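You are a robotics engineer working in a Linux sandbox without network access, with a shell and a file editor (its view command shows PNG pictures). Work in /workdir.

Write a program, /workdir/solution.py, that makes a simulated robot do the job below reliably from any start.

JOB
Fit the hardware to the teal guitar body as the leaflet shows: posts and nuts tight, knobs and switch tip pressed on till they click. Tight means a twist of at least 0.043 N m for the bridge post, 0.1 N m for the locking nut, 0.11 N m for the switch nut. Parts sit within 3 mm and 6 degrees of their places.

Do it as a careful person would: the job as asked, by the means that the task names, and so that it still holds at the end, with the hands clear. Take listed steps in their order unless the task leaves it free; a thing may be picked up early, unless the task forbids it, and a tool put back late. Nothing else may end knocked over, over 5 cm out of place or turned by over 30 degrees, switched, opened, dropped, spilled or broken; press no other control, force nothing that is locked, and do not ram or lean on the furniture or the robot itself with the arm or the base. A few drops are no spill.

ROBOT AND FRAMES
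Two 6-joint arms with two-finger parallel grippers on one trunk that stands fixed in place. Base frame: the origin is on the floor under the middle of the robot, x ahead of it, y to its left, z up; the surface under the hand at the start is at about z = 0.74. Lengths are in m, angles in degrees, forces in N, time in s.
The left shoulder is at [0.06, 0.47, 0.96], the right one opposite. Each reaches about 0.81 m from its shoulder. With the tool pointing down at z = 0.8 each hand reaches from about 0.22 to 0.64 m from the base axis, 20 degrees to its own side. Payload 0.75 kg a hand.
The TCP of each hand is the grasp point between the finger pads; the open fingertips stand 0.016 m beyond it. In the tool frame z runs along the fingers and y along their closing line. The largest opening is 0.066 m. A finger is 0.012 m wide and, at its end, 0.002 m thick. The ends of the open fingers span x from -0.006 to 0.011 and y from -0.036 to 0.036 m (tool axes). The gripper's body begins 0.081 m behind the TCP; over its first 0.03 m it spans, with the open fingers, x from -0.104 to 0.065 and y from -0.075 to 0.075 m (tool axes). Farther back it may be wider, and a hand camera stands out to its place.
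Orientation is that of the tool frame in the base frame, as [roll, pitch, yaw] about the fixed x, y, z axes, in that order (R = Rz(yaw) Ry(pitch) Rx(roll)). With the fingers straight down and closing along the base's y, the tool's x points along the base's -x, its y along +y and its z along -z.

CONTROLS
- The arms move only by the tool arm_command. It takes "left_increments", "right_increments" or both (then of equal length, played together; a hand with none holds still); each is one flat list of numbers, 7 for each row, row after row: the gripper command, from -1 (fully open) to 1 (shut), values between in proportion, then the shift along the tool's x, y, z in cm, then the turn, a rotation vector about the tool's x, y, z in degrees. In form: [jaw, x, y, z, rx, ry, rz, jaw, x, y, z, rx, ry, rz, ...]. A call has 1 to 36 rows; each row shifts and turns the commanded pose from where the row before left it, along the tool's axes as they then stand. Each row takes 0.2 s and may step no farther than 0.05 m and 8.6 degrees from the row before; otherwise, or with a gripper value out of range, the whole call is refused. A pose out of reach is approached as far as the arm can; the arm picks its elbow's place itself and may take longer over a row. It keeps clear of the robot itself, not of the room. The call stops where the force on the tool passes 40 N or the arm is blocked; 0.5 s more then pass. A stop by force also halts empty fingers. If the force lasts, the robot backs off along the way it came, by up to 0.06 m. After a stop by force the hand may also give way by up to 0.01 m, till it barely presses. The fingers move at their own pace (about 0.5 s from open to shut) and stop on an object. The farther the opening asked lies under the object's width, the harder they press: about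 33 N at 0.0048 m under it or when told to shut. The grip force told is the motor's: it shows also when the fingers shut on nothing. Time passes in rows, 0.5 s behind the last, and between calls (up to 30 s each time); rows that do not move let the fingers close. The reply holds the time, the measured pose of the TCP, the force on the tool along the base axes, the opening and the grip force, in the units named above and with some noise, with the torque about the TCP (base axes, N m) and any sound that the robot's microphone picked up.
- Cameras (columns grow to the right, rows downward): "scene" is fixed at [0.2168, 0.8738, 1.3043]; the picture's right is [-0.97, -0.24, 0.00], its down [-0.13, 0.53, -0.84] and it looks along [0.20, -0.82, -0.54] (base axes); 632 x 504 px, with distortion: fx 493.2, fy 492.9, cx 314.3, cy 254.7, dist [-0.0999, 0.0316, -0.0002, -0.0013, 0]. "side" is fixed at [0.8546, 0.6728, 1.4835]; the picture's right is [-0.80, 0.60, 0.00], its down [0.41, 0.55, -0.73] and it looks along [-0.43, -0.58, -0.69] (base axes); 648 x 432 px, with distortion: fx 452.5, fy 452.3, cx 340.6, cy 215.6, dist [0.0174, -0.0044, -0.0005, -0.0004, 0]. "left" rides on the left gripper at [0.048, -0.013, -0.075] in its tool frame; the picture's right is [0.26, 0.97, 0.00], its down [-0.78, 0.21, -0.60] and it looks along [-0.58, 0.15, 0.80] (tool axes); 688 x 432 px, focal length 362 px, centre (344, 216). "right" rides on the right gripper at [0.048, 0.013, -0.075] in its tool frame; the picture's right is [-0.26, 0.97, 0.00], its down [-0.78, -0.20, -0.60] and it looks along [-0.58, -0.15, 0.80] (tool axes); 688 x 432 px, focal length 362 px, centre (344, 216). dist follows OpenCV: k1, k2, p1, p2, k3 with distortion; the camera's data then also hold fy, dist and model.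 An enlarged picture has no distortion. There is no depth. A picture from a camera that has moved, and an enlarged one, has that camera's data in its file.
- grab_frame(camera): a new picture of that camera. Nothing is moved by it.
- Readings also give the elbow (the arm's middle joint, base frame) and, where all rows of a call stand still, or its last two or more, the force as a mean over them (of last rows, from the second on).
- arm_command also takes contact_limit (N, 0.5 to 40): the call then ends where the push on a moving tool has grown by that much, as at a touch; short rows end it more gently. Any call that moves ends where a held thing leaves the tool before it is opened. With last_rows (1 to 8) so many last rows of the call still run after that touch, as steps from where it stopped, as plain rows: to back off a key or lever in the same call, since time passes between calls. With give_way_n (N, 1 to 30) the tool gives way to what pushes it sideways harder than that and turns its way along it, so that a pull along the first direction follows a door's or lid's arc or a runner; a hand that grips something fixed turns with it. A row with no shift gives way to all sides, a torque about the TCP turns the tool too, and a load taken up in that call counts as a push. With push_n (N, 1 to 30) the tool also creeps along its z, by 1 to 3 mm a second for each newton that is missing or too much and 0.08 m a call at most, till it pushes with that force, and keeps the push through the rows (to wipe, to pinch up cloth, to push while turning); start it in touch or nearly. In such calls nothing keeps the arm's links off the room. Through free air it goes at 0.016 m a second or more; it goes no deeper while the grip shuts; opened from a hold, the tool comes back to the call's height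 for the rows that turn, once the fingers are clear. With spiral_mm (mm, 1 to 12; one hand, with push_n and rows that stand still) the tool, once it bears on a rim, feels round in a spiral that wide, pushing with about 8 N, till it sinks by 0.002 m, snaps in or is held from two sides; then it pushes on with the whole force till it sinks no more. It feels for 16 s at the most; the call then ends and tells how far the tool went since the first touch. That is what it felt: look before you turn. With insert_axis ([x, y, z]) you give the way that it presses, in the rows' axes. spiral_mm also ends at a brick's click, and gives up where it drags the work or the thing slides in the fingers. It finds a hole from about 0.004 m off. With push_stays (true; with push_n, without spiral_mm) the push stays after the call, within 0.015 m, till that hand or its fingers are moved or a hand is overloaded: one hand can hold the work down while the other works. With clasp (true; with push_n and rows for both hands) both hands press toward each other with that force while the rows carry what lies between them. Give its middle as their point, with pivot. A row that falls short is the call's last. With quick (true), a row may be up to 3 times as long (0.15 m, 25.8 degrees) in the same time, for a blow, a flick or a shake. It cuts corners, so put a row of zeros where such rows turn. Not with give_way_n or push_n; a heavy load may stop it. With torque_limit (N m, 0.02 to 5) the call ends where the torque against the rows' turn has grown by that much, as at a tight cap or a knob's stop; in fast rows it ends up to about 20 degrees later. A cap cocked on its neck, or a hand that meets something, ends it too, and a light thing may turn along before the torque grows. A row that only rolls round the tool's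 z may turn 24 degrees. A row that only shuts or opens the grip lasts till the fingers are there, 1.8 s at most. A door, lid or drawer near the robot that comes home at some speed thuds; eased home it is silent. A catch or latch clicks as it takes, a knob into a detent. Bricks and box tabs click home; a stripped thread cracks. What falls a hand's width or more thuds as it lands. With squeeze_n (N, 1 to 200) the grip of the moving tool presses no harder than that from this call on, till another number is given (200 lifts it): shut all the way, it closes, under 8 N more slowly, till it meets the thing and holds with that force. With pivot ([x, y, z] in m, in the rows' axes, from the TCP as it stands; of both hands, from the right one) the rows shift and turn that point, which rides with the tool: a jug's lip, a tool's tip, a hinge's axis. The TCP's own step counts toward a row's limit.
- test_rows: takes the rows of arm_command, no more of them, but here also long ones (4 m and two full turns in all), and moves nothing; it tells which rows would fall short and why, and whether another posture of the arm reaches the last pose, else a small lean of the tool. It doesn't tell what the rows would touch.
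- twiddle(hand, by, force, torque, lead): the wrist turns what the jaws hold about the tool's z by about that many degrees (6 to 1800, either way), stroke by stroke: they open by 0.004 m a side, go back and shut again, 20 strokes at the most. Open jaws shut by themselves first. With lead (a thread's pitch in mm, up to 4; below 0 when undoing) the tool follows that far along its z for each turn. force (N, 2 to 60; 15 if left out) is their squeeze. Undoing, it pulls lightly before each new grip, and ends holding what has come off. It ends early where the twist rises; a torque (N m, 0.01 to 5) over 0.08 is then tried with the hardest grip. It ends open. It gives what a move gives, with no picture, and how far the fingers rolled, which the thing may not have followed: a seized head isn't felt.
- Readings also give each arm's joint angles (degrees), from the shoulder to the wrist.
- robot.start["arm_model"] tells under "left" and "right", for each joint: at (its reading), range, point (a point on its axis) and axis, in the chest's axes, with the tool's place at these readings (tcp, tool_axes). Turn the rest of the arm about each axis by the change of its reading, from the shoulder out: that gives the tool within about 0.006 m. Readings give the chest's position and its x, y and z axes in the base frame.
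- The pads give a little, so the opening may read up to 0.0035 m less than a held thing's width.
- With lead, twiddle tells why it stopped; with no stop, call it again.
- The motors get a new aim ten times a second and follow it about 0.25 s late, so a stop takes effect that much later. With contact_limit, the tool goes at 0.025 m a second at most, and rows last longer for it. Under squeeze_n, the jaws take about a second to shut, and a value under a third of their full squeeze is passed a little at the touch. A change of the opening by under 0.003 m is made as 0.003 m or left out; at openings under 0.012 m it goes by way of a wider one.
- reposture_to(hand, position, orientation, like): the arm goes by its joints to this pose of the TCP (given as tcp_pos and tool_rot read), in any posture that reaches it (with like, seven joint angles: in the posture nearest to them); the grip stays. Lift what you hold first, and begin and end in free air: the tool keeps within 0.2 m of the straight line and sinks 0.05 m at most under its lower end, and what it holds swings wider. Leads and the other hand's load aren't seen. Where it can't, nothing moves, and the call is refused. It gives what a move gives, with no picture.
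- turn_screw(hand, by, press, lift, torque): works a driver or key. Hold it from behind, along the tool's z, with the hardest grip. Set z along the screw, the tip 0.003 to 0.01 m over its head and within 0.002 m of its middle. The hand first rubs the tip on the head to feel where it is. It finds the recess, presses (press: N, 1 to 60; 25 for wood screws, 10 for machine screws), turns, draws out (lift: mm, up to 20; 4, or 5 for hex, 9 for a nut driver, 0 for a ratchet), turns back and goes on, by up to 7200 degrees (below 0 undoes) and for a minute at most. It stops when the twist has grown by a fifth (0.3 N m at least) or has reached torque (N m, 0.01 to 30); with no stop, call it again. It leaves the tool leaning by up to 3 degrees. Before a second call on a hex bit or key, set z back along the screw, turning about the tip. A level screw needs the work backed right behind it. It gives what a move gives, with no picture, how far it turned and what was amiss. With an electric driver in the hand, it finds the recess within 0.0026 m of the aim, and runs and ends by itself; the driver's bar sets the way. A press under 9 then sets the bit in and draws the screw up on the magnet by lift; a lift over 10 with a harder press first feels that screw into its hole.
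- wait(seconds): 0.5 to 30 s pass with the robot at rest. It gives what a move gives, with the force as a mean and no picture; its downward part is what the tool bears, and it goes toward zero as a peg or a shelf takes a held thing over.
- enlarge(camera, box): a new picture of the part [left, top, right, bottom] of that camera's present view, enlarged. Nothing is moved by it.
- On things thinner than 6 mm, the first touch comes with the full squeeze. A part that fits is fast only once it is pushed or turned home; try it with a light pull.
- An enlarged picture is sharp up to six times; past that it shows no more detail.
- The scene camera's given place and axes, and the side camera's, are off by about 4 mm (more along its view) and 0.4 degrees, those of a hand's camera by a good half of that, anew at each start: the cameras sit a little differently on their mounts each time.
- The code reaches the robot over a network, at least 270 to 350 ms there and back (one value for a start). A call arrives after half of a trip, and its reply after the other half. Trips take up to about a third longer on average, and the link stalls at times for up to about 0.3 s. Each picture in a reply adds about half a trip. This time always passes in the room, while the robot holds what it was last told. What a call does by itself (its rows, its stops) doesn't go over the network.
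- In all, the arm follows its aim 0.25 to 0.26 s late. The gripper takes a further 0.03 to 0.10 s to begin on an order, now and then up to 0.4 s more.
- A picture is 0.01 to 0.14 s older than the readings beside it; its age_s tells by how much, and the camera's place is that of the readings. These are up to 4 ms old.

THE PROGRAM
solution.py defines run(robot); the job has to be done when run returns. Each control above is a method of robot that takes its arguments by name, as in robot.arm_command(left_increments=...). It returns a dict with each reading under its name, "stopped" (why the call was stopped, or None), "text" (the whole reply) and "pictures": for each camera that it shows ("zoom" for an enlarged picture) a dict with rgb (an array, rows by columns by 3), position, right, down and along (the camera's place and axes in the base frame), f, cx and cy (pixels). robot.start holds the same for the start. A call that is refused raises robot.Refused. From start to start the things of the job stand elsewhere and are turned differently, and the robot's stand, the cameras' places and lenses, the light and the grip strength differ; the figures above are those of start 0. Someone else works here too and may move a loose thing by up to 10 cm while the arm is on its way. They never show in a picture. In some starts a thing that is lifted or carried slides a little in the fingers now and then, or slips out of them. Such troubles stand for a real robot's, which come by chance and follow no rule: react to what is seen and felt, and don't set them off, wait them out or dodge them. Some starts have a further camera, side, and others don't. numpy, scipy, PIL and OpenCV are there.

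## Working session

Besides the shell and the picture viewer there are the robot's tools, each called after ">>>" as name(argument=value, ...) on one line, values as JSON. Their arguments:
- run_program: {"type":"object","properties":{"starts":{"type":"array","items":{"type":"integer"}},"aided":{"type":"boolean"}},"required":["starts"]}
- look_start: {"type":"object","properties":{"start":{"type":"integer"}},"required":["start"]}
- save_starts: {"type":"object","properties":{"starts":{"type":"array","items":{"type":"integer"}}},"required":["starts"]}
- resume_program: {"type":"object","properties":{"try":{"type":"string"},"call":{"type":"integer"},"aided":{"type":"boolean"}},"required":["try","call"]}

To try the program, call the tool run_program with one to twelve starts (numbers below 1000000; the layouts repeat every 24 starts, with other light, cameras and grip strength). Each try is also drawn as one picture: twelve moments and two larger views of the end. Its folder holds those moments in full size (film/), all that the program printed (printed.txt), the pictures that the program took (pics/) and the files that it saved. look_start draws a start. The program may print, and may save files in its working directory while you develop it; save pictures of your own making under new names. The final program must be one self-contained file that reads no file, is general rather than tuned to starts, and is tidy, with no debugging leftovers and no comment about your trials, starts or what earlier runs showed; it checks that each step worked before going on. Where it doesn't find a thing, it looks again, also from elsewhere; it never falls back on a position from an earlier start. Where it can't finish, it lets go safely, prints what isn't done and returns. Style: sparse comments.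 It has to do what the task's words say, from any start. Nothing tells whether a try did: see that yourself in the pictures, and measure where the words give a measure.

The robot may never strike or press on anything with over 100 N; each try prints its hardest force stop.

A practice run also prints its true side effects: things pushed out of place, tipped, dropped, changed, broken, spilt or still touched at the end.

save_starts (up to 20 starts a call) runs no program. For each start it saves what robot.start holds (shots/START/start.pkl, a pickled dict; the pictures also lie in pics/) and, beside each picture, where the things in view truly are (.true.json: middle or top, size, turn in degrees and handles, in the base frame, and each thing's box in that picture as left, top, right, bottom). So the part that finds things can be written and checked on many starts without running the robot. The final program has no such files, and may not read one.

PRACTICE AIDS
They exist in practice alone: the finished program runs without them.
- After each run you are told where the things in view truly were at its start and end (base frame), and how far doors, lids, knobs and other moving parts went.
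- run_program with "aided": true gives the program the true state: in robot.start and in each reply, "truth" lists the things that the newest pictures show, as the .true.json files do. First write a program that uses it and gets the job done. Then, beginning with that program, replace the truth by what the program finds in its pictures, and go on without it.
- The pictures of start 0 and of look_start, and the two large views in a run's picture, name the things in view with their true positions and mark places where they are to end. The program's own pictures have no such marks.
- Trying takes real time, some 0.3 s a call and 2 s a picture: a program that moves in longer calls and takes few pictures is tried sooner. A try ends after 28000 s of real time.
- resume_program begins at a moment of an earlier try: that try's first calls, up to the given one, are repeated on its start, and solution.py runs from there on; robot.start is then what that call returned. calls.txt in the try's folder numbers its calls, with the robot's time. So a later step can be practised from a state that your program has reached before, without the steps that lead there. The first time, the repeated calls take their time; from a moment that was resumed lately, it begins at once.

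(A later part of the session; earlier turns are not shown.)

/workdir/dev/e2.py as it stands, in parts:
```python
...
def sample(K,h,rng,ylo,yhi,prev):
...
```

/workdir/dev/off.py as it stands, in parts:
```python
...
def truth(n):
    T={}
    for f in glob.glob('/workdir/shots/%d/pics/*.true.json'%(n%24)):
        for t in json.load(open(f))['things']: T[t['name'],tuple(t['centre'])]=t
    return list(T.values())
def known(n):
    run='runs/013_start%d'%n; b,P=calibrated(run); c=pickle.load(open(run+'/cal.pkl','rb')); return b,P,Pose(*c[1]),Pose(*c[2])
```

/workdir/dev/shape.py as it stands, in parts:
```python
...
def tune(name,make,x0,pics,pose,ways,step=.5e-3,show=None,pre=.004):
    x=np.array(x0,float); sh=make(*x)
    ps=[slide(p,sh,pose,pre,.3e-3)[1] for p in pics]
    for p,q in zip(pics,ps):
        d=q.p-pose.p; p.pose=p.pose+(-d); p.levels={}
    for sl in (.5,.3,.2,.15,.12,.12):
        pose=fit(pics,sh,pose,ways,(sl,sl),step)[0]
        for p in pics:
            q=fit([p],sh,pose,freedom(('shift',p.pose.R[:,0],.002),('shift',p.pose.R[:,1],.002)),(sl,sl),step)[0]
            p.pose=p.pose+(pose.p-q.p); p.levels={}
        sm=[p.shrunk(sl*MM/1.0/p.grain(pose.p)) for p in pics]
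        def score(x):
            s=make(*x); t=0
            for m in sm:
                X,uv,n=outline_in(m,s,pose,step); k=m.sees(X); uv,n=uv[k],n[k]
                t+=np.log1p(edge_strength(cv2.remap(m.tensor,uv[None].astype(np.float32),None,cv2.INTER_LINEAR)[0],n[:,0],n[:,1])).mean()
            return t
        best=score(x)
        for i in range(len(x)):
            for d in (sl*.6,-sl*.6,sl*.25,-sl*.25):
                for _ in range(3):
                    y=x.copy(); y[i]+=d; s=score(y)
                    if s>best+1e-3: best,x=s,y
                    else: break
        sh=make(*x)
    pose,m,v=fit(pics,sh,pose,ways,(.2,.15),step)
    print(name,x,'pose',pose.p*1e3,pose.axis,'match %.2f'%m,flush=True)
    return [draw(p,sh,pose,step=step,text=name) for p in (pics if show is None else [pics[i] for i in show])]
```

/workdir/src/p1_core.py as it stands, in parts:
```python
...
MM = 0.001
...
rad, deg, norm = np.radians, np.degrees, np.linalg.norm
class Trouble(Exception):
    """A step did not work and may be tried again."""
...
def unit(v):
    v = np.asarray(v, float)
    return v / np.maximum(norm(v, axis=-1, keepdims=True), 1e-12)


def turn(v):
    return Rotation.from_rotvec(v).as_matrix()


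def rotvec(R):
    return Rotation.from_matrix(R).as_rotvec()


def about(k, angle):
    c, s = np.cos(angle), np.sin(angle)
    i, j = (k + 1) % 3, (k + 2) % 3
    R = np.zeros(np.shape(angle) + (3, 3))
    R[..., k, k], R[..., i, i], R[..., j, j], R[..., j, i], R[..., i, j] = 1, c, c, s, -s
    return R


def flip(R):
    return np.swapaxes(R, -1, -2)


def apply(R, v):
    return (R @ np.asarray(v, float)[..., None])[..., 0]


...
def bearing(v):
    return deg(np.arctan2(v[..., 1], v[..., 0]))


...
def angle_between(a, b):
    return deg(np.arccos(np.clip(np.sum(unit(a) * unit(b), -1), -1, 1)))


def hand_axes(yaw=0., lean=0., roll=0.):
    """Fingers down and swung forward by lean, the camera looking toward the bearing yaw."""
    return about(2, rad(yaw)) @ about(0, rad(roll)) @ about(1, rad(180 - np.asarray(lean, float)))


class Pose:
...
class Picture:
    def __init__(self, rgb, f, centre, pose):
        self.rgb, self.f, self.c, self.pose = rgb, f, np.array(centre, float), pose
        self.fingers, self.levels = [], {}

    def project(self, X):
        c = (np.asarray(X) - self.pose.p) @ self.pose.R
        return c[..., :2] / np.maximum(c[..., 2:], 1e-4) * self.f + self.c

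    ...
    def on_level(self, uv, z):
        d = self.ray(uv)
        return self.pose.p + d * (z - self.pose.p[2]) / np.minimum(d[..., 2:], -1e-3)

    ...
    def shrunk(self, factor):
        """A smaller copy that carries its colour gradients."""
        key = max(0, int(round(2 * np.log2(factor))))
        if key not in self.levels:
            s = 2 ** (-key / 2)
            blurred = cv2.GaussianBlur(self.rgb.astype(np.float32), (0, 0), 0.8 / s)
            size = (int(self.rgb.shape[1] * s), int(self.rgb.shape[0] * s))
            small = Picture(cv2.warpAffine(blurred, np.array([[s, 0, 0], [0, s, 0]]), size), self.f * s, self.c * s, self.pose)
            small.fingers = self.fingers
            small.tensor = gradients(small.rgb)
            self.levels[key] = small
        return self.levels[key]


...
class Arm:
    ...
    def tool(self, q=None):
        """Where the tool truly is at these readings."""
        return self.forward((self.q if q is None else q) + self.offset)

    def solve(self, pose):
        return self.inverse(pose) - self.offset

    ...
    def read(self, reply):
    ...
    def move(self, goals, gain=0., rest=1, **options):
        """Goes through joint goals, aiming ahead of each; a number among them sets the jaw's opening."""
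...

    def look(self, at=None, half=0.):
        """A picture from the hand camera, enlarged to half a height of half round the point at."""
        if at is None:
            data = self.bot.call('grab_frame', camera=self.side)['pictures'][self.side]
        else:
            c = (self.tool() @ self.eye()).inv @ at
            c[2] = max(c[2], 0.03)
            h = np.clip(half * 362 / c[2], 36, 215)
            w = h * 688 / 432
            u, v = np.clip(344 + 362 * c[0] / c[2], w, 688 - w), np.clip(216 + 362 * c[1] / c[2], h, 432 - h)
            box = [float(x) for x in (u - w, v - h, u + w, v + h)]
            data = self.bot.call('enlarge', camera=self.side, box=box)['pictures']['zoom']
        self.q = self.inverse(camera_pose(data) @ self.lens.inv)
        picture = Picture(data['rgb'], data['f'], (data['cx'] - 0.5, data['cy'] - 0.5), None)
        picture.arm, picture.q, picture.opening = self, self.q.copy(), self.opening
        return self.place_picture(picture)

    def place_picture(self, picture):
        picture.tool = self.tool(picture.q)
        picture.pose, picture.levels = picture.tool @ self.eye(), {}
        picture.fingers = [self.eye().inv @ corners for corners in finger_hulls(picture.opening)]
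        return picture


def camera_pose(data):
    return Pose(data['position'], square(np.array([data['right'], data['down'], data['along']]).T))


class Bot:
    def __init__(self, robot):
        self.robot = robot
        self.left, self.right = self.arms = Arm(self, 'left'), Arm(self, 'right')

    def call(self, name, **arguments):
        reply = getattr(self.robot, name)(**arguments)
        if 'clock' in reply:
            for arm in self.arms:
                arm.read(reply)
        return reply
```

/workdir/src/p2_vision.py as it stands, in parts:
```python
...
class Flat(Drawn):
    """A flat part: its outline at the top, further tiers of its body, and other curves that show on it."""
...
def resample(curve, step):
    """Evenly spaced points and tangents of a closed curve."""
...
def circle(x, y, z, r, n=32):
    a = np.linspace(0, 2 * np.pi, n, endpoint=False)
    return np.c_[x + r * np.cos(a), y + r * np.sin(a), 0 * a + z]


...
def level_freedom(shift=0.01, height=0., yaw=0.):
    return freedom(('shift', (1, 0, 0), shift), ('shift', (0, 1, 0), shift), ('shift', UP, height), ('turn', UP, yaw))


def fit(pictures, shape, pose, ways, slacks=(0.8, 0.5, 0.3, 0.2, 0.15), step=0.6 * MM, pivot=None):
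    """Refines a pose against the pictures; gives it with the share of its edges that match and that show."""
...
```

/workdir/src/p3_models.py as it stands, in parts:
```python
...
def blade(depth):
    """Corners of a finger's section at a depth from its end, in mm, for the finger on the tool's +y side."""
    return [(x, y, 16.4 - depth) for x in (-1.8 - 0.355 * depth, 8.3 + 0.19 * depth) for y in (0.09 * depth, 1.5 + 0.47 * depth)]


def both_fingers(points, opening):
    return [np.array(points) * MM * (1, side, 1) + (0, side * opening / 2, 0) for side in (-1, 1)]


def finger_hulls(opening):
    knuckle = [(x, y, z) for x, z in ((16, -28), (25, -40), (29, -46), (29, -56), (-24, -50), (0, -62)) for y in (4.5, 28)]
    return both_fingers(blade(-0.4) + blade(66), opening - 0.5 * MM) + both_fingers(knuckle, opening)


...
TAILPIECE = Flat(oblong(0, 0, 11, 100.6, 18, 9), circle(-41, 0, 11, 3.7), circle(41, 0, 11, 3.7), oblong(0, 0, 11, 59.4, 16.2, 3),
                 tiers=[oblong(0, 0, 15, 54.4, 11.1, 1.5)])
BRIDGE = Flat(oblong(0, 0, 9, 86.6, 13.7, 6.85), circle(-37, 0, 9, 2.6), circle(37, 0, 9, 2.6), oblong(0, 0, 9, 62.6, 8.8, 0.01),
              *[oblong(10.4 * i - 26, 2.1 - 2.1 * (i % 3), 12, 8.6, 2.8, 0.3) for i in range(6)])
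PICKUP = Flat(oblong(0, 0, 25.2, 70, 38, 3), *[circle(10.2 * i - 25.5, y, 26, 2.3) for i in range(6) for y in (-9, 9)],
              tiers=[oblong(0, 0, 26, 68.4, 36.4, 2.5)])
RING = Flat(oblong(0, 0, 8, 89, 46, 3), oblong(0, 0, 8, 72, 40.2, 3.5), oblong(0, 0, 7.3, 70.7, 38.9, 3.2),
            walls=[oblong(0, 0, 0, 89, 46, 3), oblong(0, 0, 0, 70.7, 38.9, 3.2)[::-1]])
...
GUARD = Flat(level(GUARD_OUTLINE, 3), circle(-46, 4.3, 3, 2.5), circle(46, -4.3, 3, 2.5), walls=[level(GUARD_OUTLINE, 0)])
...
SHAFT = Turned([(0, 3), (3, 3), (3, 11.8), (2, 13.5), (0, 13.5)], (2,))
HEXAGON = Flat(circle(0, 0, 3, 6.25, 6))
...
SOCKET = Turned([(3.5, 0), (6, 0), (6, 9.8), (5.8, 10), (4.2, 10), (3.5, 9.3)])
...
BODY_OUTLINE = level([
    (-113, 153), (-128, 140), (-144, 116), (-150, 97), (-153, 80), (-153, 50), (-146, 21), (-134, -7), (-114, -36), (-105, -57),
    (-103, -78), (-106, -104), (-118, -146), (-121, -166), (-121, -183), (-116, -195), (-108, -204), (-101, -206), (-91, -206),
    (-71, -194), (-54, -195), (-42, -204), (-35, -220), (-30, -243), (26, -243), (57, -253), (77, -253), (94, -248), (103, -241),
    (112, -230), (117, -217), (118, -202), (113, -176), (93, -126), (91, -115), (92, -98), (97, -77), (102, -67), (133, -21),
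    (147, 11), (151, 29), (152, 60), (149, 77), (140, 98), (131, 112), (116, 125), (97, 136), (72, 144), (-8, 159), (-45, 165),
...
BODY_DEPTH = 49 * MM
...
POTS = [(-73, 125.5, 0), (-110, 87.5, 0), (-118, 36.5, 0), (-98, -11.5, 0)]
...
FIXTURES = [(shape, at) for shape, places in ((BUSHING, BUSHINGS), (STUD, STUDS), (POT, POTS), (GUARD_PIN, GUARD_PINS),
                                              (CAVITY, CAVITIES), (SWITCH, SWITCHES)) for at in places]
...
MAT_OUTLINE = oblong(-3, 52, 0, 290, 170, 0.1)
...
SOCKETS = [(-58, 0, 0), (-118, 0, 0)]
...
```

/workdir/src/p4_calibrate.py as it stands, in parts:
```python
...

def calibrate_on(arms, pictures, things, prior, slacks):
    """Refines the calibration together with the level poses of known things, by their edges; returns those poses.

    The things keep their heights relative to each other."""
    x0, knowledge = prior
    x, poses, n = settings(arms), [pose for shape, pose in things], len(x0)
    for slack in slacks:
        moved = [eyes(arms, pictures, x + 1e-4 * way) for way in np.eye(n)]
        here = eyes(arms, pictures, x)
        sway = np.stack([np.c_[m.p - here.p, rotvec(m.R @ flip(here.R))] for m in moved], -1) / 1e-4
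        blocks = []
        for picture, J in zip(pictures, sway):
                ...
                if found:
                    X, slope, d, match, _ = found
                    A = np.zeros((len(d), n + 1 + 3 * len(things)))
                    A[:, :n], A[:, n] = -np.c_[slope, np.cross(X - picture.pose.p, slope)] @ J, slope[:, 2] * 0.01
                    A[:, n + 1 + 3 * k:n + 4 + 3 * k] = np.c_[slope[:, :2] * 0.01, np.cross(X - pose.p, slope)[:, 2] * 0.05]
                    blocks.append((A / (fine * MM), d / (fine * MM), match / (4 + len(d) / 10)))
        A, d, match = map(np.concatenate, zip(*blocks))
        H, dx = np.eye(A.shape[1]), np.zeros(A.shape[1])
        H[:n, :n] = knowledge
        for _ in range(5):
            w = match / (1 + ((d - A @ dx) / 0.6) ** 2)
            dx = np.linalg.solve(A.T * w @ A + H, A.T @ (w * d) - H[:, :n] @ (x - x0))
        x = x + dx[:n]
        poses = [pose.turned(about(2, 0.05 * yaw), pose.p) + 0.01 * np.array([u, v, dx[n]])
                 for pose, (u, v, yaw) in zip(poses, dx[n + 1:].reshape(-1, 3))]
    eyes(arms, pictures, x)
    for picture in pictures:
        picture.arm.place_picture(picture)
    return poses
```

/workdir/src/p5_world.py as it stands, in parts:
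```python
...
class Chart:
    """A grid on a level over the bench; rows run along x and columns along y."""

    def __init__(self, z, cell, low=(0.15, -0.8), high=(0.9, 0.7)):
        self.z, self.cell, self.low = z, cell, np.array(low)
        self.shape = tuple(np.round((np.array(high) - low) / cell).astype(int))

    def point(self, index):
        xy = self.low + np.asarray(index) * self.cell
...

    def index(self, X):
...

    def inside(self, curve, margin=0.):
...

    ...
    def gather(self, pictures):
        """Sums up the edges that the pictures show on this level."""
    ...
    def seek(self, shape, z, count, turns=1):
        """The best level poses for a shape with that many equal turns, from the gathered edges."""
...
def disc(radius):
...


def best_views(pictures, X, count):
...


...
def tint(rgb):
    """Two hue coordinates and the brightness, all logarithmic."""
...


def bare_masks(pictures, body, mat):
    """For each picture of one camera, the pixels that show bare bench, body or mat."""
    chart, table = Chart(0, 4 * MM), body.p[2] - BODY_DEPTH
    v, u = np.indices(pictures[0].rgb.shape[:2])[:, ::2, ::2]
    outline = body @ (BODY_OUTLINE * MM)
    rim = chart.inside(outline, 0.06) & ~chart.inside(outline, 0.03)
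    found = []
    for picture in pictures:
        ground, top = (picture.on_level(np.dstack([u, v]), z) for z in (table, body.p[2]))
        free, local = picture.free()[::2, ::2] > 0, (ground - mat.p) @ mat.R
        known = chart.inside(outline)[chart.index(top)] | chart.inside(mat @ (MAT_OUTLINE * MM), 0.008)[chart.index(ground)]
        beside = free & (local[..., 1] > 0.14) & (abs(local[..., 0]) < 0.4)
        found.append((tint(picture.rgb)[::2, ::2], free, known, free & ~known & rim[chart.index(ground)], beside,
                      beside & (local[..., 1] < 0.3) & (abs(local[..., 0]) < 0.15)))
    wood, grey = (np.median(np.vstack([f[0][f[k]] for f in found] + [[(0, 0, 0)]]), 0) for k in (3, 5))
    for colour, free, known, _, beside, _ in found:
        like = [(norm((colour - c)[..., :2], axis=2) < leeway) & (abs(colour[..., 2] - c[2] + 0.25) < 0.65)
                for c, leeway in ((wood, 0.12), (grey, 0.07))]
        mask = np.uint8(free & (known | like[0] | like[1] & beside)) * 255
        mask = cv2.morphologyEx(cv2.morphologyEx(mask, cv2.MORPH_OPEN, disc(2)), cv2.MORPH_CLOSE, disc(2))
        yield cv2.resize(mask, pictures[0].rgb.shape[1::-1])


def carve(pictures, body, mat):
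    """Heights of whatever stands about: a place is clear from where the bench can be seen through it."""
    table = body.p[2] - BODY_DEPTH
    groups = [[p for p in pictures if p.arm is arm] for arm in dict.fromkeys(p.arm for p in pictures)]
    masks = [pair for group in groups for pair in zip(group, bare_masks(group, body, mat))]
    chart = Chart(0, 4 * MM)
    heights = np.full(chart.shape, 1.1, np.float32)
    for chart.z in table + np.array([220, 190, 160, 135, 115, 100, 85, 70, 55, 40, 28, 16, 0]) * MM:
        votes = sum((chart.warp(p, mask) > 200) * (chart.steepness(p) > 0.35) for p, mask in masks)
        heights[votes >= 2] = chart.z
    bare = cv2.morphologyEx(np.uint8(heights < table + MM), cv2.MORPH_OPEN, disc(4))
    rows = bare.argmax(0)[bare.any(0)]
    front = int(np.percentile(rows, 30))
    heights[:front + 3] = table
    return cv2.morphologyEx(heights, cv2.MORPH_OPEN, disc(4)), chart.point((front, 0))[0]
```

View /workdir/pics/t.png

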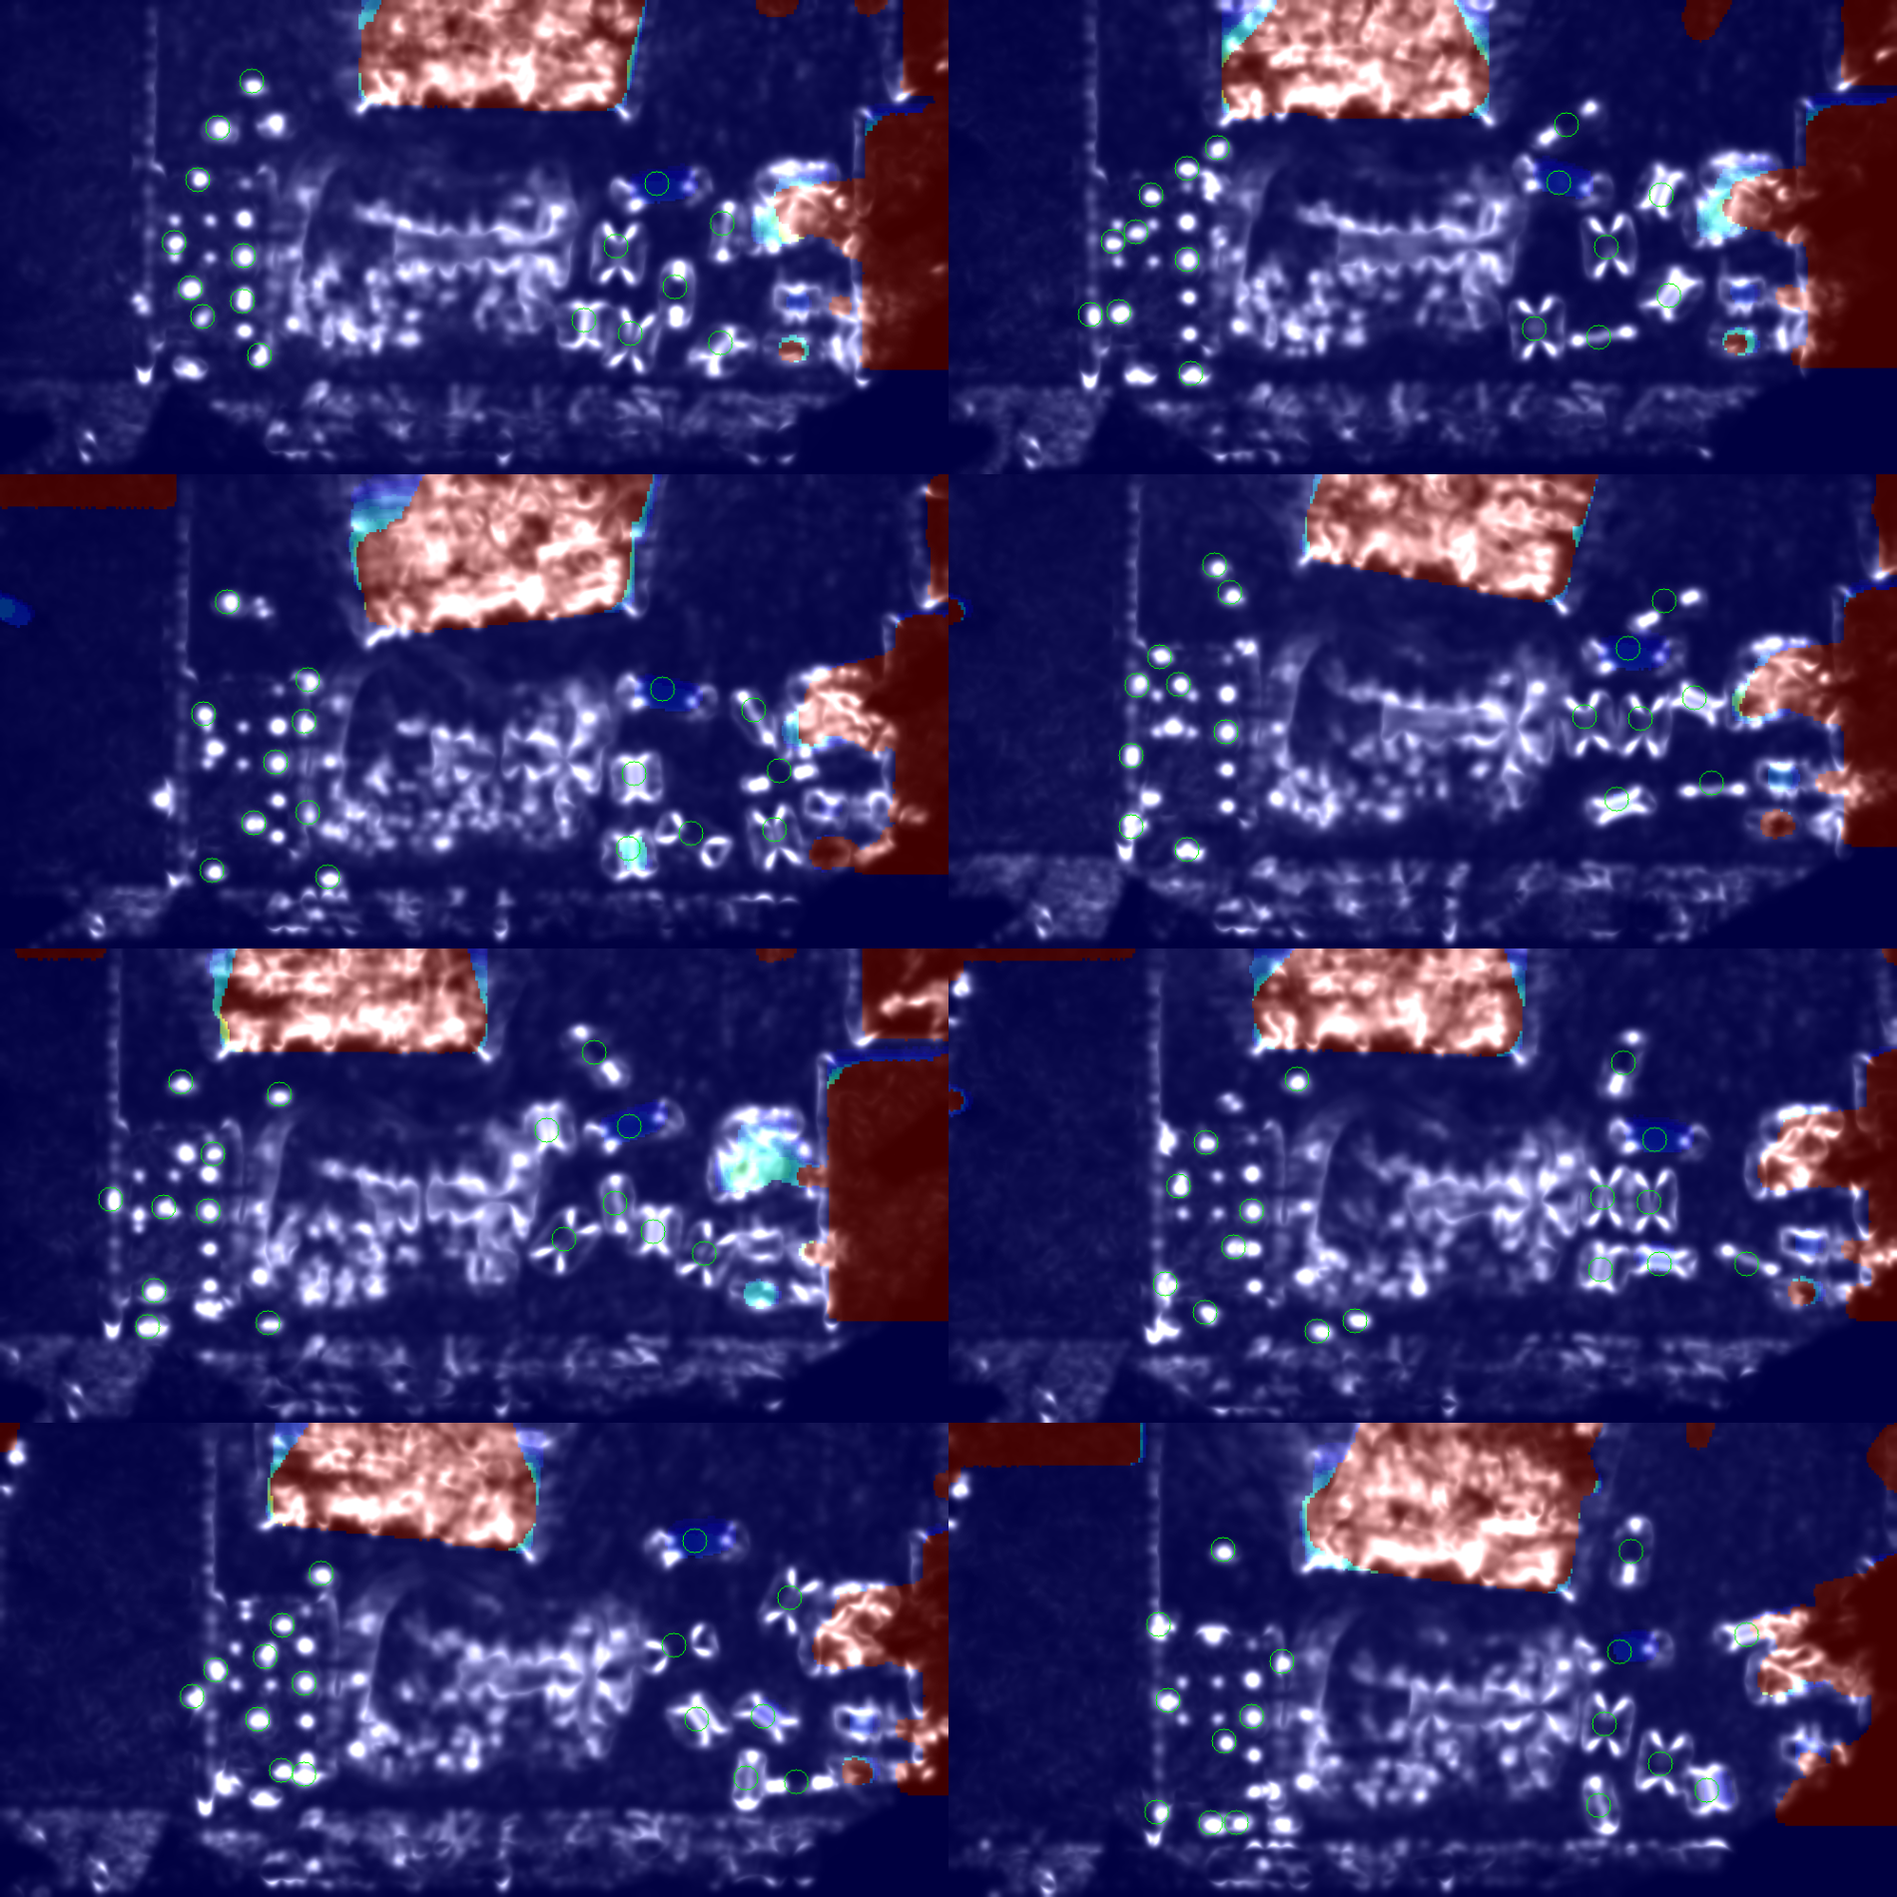

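```bash
cd /workdir; python - <<'E'
s=open('src/p5_world.py').read()
s=s.replace('low=(0.15, -0.8), high=(0.9, 0.7)','low=(0.1, -0.9), high=(0.9, 0.75)')
a=s.index('def bare_masks'); b=s.index('def carve')
s=s[:a]+'''def bare_masks(pictures, body, mat):
    """For each picture of one camera, the pixels that show the body, the mat or the main colour of a stretch of bench."""
    chart, table = Chart(0, 4 * MM), body.p[2] - BODY_DEPTH
    x, y, _ = np.moveaxis(chart.point(np.dstack(np.indices(chart.shape))) - body.p, 2, 0)
    outline = body @ (BODY_OUTLINE * MM)
    on_body, on_mat = chart.inside(outline), chart.inside(mat @ (MAT_OUTLINE * MM), 0.008)
    stretches = [(chart.inside(outline, 0.06) & ~chart.inside(outline, 0.03), x < 1, 0.12),
                 ((abs(x) < 0.15) & (abs(y - 0.5) < 0.08), y > 0.37, 0.07), ((abs(x) < 0.2) & (y < -0.78), y < -0.65, 0.15)]
    pixels = np.dstack(np.indices(pictures[0].rgb.shape[:2])[::-1, ::2, ::2])
    views = [(tint(p.rgb)[::2, ::2], p.free()[::2, ::2] > 0, chart.index(p.on_level(pixels, table))) for p in pictures]
    usual = [np.median(np.vstack([c[free & sample[at]] for c, free, at in views] + [[(9, 9, 9)]]), 0) for sample, _, _ in stretches]
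    for picture, (colour, free, at) in zip(pictures, views):
        bare = on_body[chart.index(picture.on_level(pixels, body.p[2]))] | on_mat[at]
        for (_, stretch, leeway), c in zip(stretches, usual):
            bare |= stretch[at] & (norm((colour - c)[..., :2], axis=2) < leeway) & (abs(colour[..., 2] - c[2] + 0.25) < 0.65)
        mask = cv2.morphologyEx(cv2.morphologyEx(np.uint8(free & bare) * 255, cv2.MORPH_OPEN, disc(2)), cv2.MORPH_CLOSE, disc(2))
        yield cv2.resize(mask, picture.rgb.shape[1::-1])


'''+s[b:]
s=s.replace('cv2.morphologyEx(heights, cv2.MORPH_OPEN, disc(4)), chart','cv2.morphologyEx(heights, cv2.MORPH_OPEN, disc(2)), chart')
s+='''

class World:
    """What stands on the bench, as a map of heights."""

    def __init__(self, bot, body, mat, pictures):
        self.bot, self.body, self.mat, self.parts = bot, body, mat, []
        self.chart = Chart(0, MM)
        self.hull, self.front = carve(pictures, body, mat)
        self.table = body.p[2] - BODY_DEPTH

    def support(self, X):
        """Height of the surface that a thing at X lies on."""
        for pose, outline in ((self.body, BODY_OUTLINE), (self.mat, MAT_OUTLINE)):
            if inset(outline * MM, pose.inv @ X) > 0:
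                return pose.p[2]
        return self.table

    def clear_away(self, shape, pose):
        """Takes a thing that is known by its shape out of the unknown obstacles."""
        outline = cv2.convexHull(np.float32(pose @ shape.corners)[:, :2].copy())[:, 0]
        self.hull[Chart(0, 4 * MM).inside(outline, 0.014)] = 0

    def stamp(self, heights, points):
        np.maximum.at(heights, self.chart.index(points), np.float32(points[:, 2]))

    def build(self):
        chart, outline = self.chart, self.body @ (BODY_OUTLINE * MM)
        self.ground = np.maximum(cv2.resize(self.hull, chart.shape[::-1], interpolation=cv2.INTER_NEAREST), np.float32(self.table))
        self.ground[chart.inside(outline, 0.015)] = self.table + 7 * MM
        self.ground[chart.inside(self.mat @ (MAT_OUTLINE * MM))] = self.mat.p[2]
        self.ground[chart.inside(outline, 0.002)] = self.body.p[2]
        for pose, things in ((self.body, BODY_SOLIDS), (self.mat, MAT_SOLIDS)):
            for shape, at in things:
                self.stamp(self.ground, pose @ (shape.cloud + np.array(at) * MM))
        self.ground[:chart.index((0.19, 0))[0]] = self.table + 0.03
        for arm in self.bot.arms:
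            self.ground[chart.inside(circle(*arm.shoulder, 0.11))] = arm.shoulder[2] + 0.04

    def obstacles(self, without=None):
        heights = self.ground.copy()
        for part in self.parts:
            if part is not without and part.pose is not None:
                self.stamp(heights, part.pose @ part.kind.shape.cloud)
        return Obstacles(self.chart, heights)


def inset(outline, X):
    return cv2.pointPolygonTest(np.float32(outline[:, :2]).copy(), (float(X[0]), float(X[1])), True)


class Obstacles:
    def __init__(self, chart, heights):
        self.chart = chart
        self.close, self.near = cv2.dilate(heights, disc(1)), cv2.dilate(heights, disc(3))
        self.wide = cv2.dilate(heights, np.ones((15, 15), np.uint8))
        self.far = cv2.dilate(heights, np.ones((45, 45), np.uint8))

    def gap(self, heights, poses, points):
        """For each pose, the least height of these points over a map."""
        X = np.float32(points) @ np.float32(flip(poses.R)) + np.float32(poses.p)[:, None]
        return (X[..., 2] - heights[self.chart.index(X)]).min(1)

    def hand_gap(self, poses, opening, load=()):
        """The least height of the whole hand and its load over things, with a wide berth."""
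        points = np.vstack([HAND, *both_fingers(FINGER, opening), *load])
        return self.gap(self.far, poses, points)

    def hides(self, X, eye):
        along = X[..., None, :] + unit(eye - X)[..., None, :] * np.array([0.022, 0.035, 0.05, 0.07, 0.1])[:, None]
        return (along[..., 2] < self.near[self.chart.index(along)]).any(-1)
'''
open('src/p5_world.py','w').write(s)
s=open('src/p3_models.py').read()
s=s.replace('''POST =''','''def box(x, y, z, step):
    axes = [np.linspace(a, b, 2 + int((b - a) / step)) for a, b in (x, y, z)]
    points = np.array(list(itertools.product(*axes)))
    return points[((points == points.min(0)) | (points == points.max(0))).any(1)]


FINGERTIP = np.vstack([resample(np.array(blade(d))[[0, 1, 3, 2]], 2.8)[0] for d in (0, 2, 5, 8, 12, 16, 21, 26)] + [blade(0)])
FINGER = np.vstack([blade(d) for d in range(0, 67, 11)] + [box((-24, 29), (5, 28), (-56, -46), 14), [(25, 16, -40)]])
HAND = MM * np.vstack([box((-25, 25), (-76, 76), (-105, -79), 16), box((-104, -25), (-25, 25), (-140, -97), 16),
                       box((-22, 22), (-34, 34), (-24, 1), 15) @ about(1, rad(-37)).T + (48, 0, -75),
                       box((-30, 30), (-35, 35), (-230, -130), 30)])

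POST =''',1)
s+='''MAT_SOLIDS = [*[(SOCKET, at) for at in SOCKETS], (Flat(circle(0, 0, 8, 11), tiers=[circle(0, 0, 10, 5)]), (0, 0, 0)),
              (Flat(circle(0, 0, 8, 9), tiers=[circle(0, 0, 12, 5)]), (58, 0, 0)), (Flat(circle(0, 0, 8, 2)), (116, 0, 0)),
              *[(Flat(circle(0, 0, 7, 3)), (x, y, 0)) for x in (0, 58) for y in (55, 110)]]
CRADLE_PEG = Flat(circle(0, 0, -14, 7))
BODY_SOLIDS = [*[(shape, at) for shape, at in FIXTURES if isinstance(shape, Turned)], *[(s, at) for s in (SHAFT, HEXAGON) for at in POTS],
               *[(CRADLE_PEG, at) for at in ((0, 166, 0), (-125, 152, 0), (75, 150, 0))]]
'''
open('src/p3_models.py','w').write(s)
s=open('src/p4_calibrate.py').read()
s=s.replace('''            dx = np.linalg.solve(A.T * w @ A + H, A.T @ (w * d) - H[:, :n] @ (x - x0))''','''            dx = np.linalg.solve(A.T * w @ A + H, A.T @ (w * d) - H[:, :n + 1] @ np.r_[x - x0, (poses[0].p[2] - height) / 0.01])''')
s=s.replace("        H[:n, :n] = knowledge\n","        H[:n, :n], H[n, n] = knowledge, 400\n").replace('def calibrate_on(arms, pictures, things, prior, slacks):','def calibrate_on(arms, pictures, things, height, prior, slacks):').replace('The things keep their heights relative to each other.','The things keep their heights relative to the first, which stands at about height.')
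open('src/p4_calibrate.py','w').write(s)
open('src/p6_motion.py','w').write('''

# ---------------------------------------------------------------- getting about

PARK = rad([5, -10, 95, 0, 85, 0])


def lifted(arm, q, height):
    return q - np.eye(6)[1] * height / norm((arm.tool(q).p - arm.shoulder)[:2])


def drawn_in(q):
    return np.r_[q[0], PARK[1:5], q[5]]


def travel(arm, goal, obstacles):
    """Goes to joint angles by the lowest way that keeps a wide berth."""
    for other in arm.bot.arms:
        if other is not arm and abs(other.q - PARK).max() > 0.1 and goal is not PARK:
            travel(other, PARK, obstacles)
    load = [arm.held.grip @ arm.held.kind.shape.corners] if arm.held else []
    gaps = lambda qs: obstacles.hand_gap(arm.tool(qs), arm.opening, load)
    first, last = gaps(np.array([arm.q, goal]))
    ways = [[lifted(arm, q, np.clip(h - gap, 0, 0.25)) for q, gap in ((arm.q, first), (goal, last))] for h in (0.03, 0.05, 0.08, 0.12, 0.16)]
    ways += [[a, drawn_in(a), drawn_in(b), b] for a, b in ([arm.q, goal], ways[1], ways[3])]
    best, best_gap = ways[-1], -1
    for way in [[]] + ways:
        points = [arm.q, *way, goal]
        qs = np.vstack([np.linspace(a, b, 2 + int(deg(abs(b - a).max()) / 2)) for a, b in zip(points, points[1:])])
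        X = arm.tool(qs).p
        needed = np.minimum(0.025, np.minimum(first + 0.3 * norm(X - X[0], axis=1), last + 0.3 * norm(X - X[-1], axis=1)))
        gap = (gaps(qs) - needed + 2 * MM).min() - (arm.room(np.array(points)[1:]).min() < -8)
        if gap > best_gap:
            best, best_gap = way, gap
        if gap > 0:
            break
    arm.bias = 0 * arm.bias
    stops = [q for q, before in zip([*best, goal], [arm.q, *best]) if q is goal or abs(q - before).max() > 0.01]
    if arm.move([q for q in stops for _ in range(2)], rest=1)['stopped'] or abs(arm.q - goal).max() > rad(5):
        raise Trouble('the %s arm was stopped on its way' % arm.side)


def line(arm, pose, gain=0.7, step=8 * MM, **options):
    here = arm.tool()
    swing = rotvec(pose.R @ here.R.T)
    t = np.linspace(0, 1, 3 + int(max(norm(pose.p - here.p) / step, deg(norm(swing)) / 6)))[1:, None]
    qs = arm.solve(Pose(here.p + (pose.p - here.p) * t, turn(swing * t) @ here.R))
    return arm.move(np.clip(qs, arm.LOW - rad(4), arm.HIGH + rad(2)), gain, **options)


def in_view(arm, tools, X, margin):
    """Whether the hand camera shows the points X with a margin of so many pixels, from each of the tool's poses."""
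    frame = Picture(np.zeros((432, 688, 3), np.uint8), 362, (344, 216), Pose())
    frame.fingers = arm.masks()
    cameras = (tools @ arm.eye()).inv
    room = cv2.distanceTransform(frame.free(), cv2.DIST_L2, 3)
    local = X @ flip(cameras.R) + cameras.p[:, None]
    u, v = np.moveaxis(np.clip(frame.project(local), 0, (687, 431)).astype(int), 2, 0)
    return room[v, u] * local[..., 2] / 362 > margin


def viewpoints(arm, targets, distances, obstacles, rng):
    """Joint angles from which the hand camera looks at one of the targets, drawn at random."""
    n = 2500
    R = hand_axes(rng.uniform(-180, 180, n), rng.uniform(-35, 45, n), rng.uniform(-25, 25, n))
    spot = arm.eye() @ (unit(rng.uniform((-0.2, -0.4, 1), (0.2, 0, 1), (n, 3))) * rng.uniform(*distances, (n, 1)))
    poses = Pose(targets[rng.integers(len(targets), size=n)] - apply(R, spot), R)
    qs = arm.solve(poses)
    qs = qs[(arm.room(qs) > 6) & (abs(qs[:, 3]) < rad(75)) & (qs[:, 4] > rad(25))][:500]
    return qs[obstacles.hand_gap(arm.tool(qs), arm.opening) > 0.02]


def tour(arm, targets, half, views, distances, obstacles, most=99):
    """Takes enlarged pictures of each target from several sides; returns them target by target."""
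    targets, half = np.array(targets), np.broadcast_to(half, len(targets))
    qs = viewpoints(arm, targets, distances, obstacles, np.random.default_rng(arm.bot.calls))
    eye = (arm.tool(qs) @ arm.eye()).p[:, None]
    rays, far = unit(eye - targets), norm(eye - targets, axis=2)
    worth = in_view(arm, arm.tool(qs), targets, 0.7 * half) & ~obstacles.hides(targets, eye)
    worth = worth * np.clip(5 * (rays[..., 2] - 0.6), 0, 1) * np.clip(8 - 5 * far / distances[1], 0, 1)
    count, plan = np.zeros(len(targets)), []
    while len(qs):
        gain = worth * (count < views) * (worth > 0.4)
        variety = np.min([np.minimum(deg(abs(qs - qs[i])[:, 3:].max(1)) / 90, 1) for i, _ in plan] + [np.ones(len(qs))], 0)
        i = (np.sort(gain)[:, -most:].sum(1) * (0.3 + variety)).argmax()
        chosen = [k for k in np.argsort(count - gain[i]) if gain[i, k]][:most]
        if not chosen:
            break
        plan.append((i, chosen))
        count[chosen] += 1
        worth[:, chosen] *= np.minimum(angle_between(rays[:, chosen], rays[i, chosen]) / 40, 1)
    pictures = [[] for _ in targets]
    while plan:
        i, chosen = plan.pop(np.argmin([abs(qs[i] - arm.q).max() for i, _ in plan]))
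        travel(arm, qs[i], obstacles)
        for k in chosen:
            pictures[k].append(arm.look(targets[k], half[k]))
    return pictures


def sweep(arm, rows):
    """Wide pictures of the bench on the arm's side, with the wrist turned many ways."""
    pictures = []
    for i, y in enumerate(rows):
        for x in (0.29, 0.41, 0.53, 0.67)[::(-1) ** i]:
            target, n = np.array([x, -arm.sign * y, 0.75]), len(pictures)
            twist, roll = ((-45, 12), (0, -15), (45, 0), (20, 18), (-20, -10))[n % 5]
            R = hand_axes(bearing(target - arm.shoulder), np.arange(-20, 50, 5), roll) @ about(2, rad(twist))
            poses = Pose(target - R @ (arm.eye() @ (unit([0, -0.3, 1]) * (0.26 + 0.04 * ((n + 1) % 3)))), R)
            qs = arm.solve(poses)
            for q in qs[(arm.room(qs) > 8) & (poses.p[:, 2] > 0.88)][:1]:
                arm.move([q], rest=2)
                pictures.append(arm.look())
    arm.move([PARK])
    return pictures
''')
s=open('src/p1_core.py').read()
s=s.replace('''        picture.fingers = [self.eye().inv @ corners for corners in finger_hulls(picture.opening)]
        return picture
''','''        return picture

    def masks(self, load=True):
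        """Corners of what stands in the camera's view, in its frame."""
        held = [self.held.grip @ self.held.kind.shape.corners] if self.held and load else []
        return [self.eye().inv @ corners for corners in finger_hulls(self.opening) + held]
''').replace('''        picture.arm, picture.q, picture.opening = self, self.q.copy(), self.opening
''','''        picture.arm, picture.q, picture.opening, picture.fingers = self, self.q.copy(), self.opening, self.masks(not at_load)
''').replace('def look(self, at=None, half=0.):','def look(self, at=None, half=0., at_load=False):').replace('''        self.robot = robot
''','''        self.robot, self.calls = robot, 0
''').replace('''        reply = getattr(self.robot, name)(**arguments)
''','''        reply = getattr(self.robot, name)(**arguments)
        self.calls += 1
''')
s=s.replace('''        picture.pose, picture.levels = picture.tool @ self.eye(), {}
''','''        picture.pose = picture.tool @ self.eye()
        for small in picture.smaller.values():
            small.pose = picture.pose
''').replace("self.fingers, self.levels = [], {}","self.fingers, self.smaller, self.levels = [], {}, {}").replace('''        if key not in self.levels:
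            s =''','''        if key not in self.smaller:
            s =''').replace('''            self.levels[key] = small
        return self.levels[key]''','''            self.smaller[key] = small
        return self.smaller[key]''')
open('src/p1_core.py','w').write(s)
s=open('dev/shape.py').read().replace('p.levels={}','p.smaller={}'); open('dev/shape.py','w').write(s)
E
cat > /tmp/b.py <<'E'
exec(open('/workdir/dev/off.py').read())
K=(('covered pickup',PICKUP,2,2,0),('pickup ring',RING,2,2,0),('bridge',BRIDGE,1,2,0),('tailpiece',TAILPIECE,1,2,0),('finger guard',GUARD,1,1,.014))
for n in map(int,sys.argv[1:]):
    b,P,G,M=known(n); t=time.time(); table=G.p[2]-.049
    w=[np.array(t['centre']) for t in truth(n) if 'washer' in t['name']][0]; out=[]
    for name,sh,cnt,turns,z in K:
        ch=Chart(table+z+sh.curves[0][0][2]*MM,.002,(.2,-.75),(.85,.0)).gather(P); r=[]
        for p in ch.seek(sh,table+z,cnt+4,turns):
            V=best_views(P,p.p,5)
            p,m,v=fit(V,sh,p,level_freedom(.004,.003,3),(2,1.4,1,.7,.5),1.5*MM)
            d=min(norm((p.p-M.p+w-t['centre'])[:2]) for t in truth(n) if t['name']==name)
            r.append('%s%.2f'%('*%+.1f:'%((p.p[2]-table-z)*1e3) if d<.008 else '',m))
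        out.append(name[-6:]+' '+' '.join(r))
    print(n,' | '.join(out),'%.0fs'%(time.time()-t),flush=True)
E
export OMP_NUM_THREADS=1; python /tmp/b.py 0 1 4 5 8 9 > /tmp/o1 2>&1 & python /tmp/b.py 13 15 17 18 21 23; wait; cat /tmp/o1
```

```text
13 pickup *-0.3:0.67 *-0.4:0.77 0.16 0.22 0.13 0.27 | p ring *+0.5:0.57 *+0.2:0.63 0.17 0.19 0.17 0.12 | bridge 0.23 0.26 0.23 0.21 0.22 | lpiece *-0.4:0.59 0.38 0.25 0.20 0.20 |  guard *+1.1:0.74 0.19 0.14 0.18 0.21 5s
15 pickup *+1.3:0.67 *+0.7:0.67 0.17 0.13 0.08 0.15 | p ring *+0.0:0.67 *-0.2:0.64 0.14 0.10 0.19 0.19 | bridge 0.20 0.27 0.25 0.22 0.19 | lpiece 0.24 *-2.8:0.53 0.23 0.23 0.32 |  guard *-0.7:0.68 0.18 0.18 0.14 0.19 4s
17 pickup *+0.2:0.62 *+0.8:0.66 0.18 0.14 0.12 0.14 | p ring *-0.0:0.62 *-1.3:0.63 0.17 0.23 0.14 0.12 | bridge 0.27 0.23 0.24 0.26 0.27 | lpiece *-0.4:0.57 0.38 0.21 0.34 0.14 |  guard *-0.4:0.71 0.16 0.13 0.18 0.30 5s
18 pickup *+0.3:0.63 *+0.4:0.68 0.15 0.29 0.09 0.28 | p ring *+0.1:0.55 *-0.8:0.52 0.26 0.23 0.16 0.15 | bridge 0.23 0.20 0.26 0.23 0.28 | lpiece *-0.1:0.56 0.26 0.28 0.39 0.21 |  guard *-0.2:0.63 0.32 0.11 0.16 0.16 5s
21 pickup *-0.4:0.62 *-1.1:0.62 0.24 0.18 0.14 0.10 | p ring *-1.0:0.61 *+0.0:0.64 0.20 0.18 0.18 0.19 | bridge 0.24 0.18 0.28 *-0.9:0.67 0.18 | lpiece 0.34 *-1.4:0.41 0.14 0.27 0.10 |  guard *-0.5:0.67 0.14 0.14 0.28 0.22 5s
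23 pickup *-0.4:0.69 *-0.3:0.60 0.12 0.14 0.10 0.14 | p ring *-0.2:0.69 *-1.1:0.65 0.17 0.17 0.18 0.27 | bridge 0.27 0.25 0.22 0.29 0.25 | lpiece *-0.3:0.64 0.29 0.37 0.19 0.30 |  guard *-1.7:0.70 0.20 0.10 0.17 0.19 5s
0 pickup 0.61 0.66 0.14 0.19 0.13 0.09 | p ring 0.65 0.59 0.20 0.14 0.12 0.17 | bridge 0.20 0.20 0.24 0.24 0.26 | lpiece 0.61 0.21 0.20 0.30 0.23 |  guard 0.68 0.16 0.15 0.17 0.12 4s
1 pickup *+1.4:0.60 *+1.8:0.63 0.10 0.23 0.11 0.11 | p ring *+0.9:0.59 *-0.2:0.54 0.13 0.12 0.14 0.14 | bridge 0.20 0.23 0.22 0.20 0.22 | lpiece *+2.1:0.59 0.22 0.27 0.22 0.22 |  guard *+1.6:0.70 0.15 0.16 0.20 0.12 5s
4 pickup 0.75 0.59 0.16 0.16 0.14 0.18 | p ring 0.52 0.56 0.18 0.15 0.24 0.14 | bridge 0.28 0.21 0.27 0.27 0.20 | lpiece 0.54 0.28 0.18 0.21 0.17 |  guard 0.68 0.27 0.24 0.15 0.18 4s
5 pickup 0.66 0.66 0.11 0.15 0.21 0.11 | p ring 0.61 0.65 0.17 0.20 0.12 0.19 | bridge 0.22 0.21 0.21 0.13 0.24 | lpiece 0.32 0.56 0.17 0.16 0.21 |  guard 0.65 0.09 0.17 0.19 0.17 5s
8 pickup 0.71 0.73 0.26 0.22 0.22 0.11 | p ring 0.64 0.68 0.19 0.18 0.25 0.19 | bridge 0.29 0.24 0.16 0.18 0.22 | lpiece 0.67 0.33 0.18 0.16 0.13 |  guard 0.71 0.23 0.33 0.15 0.15 5s
9 pickup *-0.6:0.76 *-1.0:0.74 0.14 0.13 0.20 0.08 | p ring *-0.4:0.61 *-0.8:0.67 0.15 0.18 0.18 0.22 | bridge 0.27 0.23 0.25 0.29 0.15 | lpiece *-1.4:0.63 0.22 0.32 0.23 0.17 |  guard *-0.2:0.77 0.23 0.13 0.15 0.19 5s
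```

```bash
cd /workdir; sed -i 's/for p in ch.seek(sh,table+z,cnt+4,turns)/for p in ch.seek(Drawn(sh.curves[0]),table+z,cnt+4,turns)/; s/d<.008/d<.014/' /tmp/b.py; export OMP_NUM_THREADS=1; python /tmp/b.py 0 1 4 5 8 9 > /tmp/o1 2>&1 & python /tmp/b.py 13 15 17 18 21 23 >/tmp/o2; wait; cat /tmp/o1 /tmp/o2 | sed 's/\*[+-][0-9.]*:/*/g; s/0\././g'
```

```text
0 pickup *.61 *.66 .14 .17 .18 .12 | p ring *.65 *.60 .14 .20 .11 .24 | bridge *.60 .20 .23 .24 .20 | lpiece *.61 .30 .19 .14 .20 |  guard *.69 .13 .19 .16 .15 4s
1 pickup *.63 *.60 .23 .16 .11 .13 | p ring *.54 *.59 .13 .11 .24 .17 | bridge *.55 .17 .22 .20 .18 | lpiece *.59 .27 .22 .14 .27 |  guard *.70 .16 .20 .16 .17 4s
4 pickup *.59 *.75 .16 .14 .16 .17 | p ring *.52 *.56 .19 .16 .15 .14 | bridge *.57 .28 .28 .20 .19 | lpiece *.54 .28 .21 .13 .11 |  guard *.68 .27 .19 .15 .18 5s
5 pickup *.66 *.66 .11 .11 .15 .15 | p ring *.61 *.65 .21 .18 .12 .11 | bridge *.59 .22 .22 .22 .24 | lpiece .32 *.56 .15 .17 .20 |  guard *.65 .19 .11 .17 .21 5s
8 pickup *.71 *.73 .19 .22 .14 .11 | p ring *.64 *.68 .17 .17 .12 .17 | bridge *.70 .19 .29 .22 .28 | lpiece *.67 .30 .18 .08 .15 |  guard *.71 .23 .33 .15 .26 3s
9 pickup *.74 *.76 .14 .10 .20 .20 | p ring *.61 *.67 .16 .17 .20 .13 | bridge .24 .23 .19 .25 .31 | lpiece .32 *.63 .21 .21 .18 |  guard *.77 .23 .13 .19 .12 3s
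13 pickup *.67 *.77 .14 .16 .13 .27 | p ring *.57 *.63 .16 .18 .16 .15 | bridge *.64 .25 .24 .21 .26 | lpiece *.59 .35 .20 .17 .25 |  guard *.74 .19 .14 .18 .21 4s
15 pickup *.67 *.67 .12 .09 .08 .17 | p ring *.67 *.64 .14 .14 .14 .14 | bridge *.64 .21 .22 .22 .23 | lpiece *.53 .32 .23 .19 .23 |  guard *.68 .18 .18 .14 .22 3s
17 pickup *.62 *.66 .18 .13 .15 .21 | p ring *.62 *.63 .17 .16 .21 .16 | bridge *.61 .27 .21 .24 .26 | lpiece *.57 .38 .34 .22 .20 |  guard *.71 .20 .13 .18 .30 5s
18 pickup *.63 *.68 .15 .23 .21 .14 | p ring *.55 *.53 .19 .22 .27 .16 | bridge *.51 .21 .21 .23 .21 | lpiece *.56 .26 .28 .22 .37 |  guard *.63 .32 .11 .20 .15 5s
21 pickup *.62 *.62 .09 .24 .13 .14 | p ring *.64 *.61 .18 .11 .12 .13 | bridge *.67 .24 .24 .22 .28 | lpiece *.41 .34 .19 .14 .27 |  guard *.67 .14 .14 .28 .19 4s
23 pickup *.69 *.60 .14 .12 .13 .10 | p ring *.69 *.65 .17 .15 .17 .17 | bridge *.79 .27 .22 .26 .26 | lpiece *.64 .29 .37 .19 .28 |  guard *.70 .20 .12 .17 .14 3s
```

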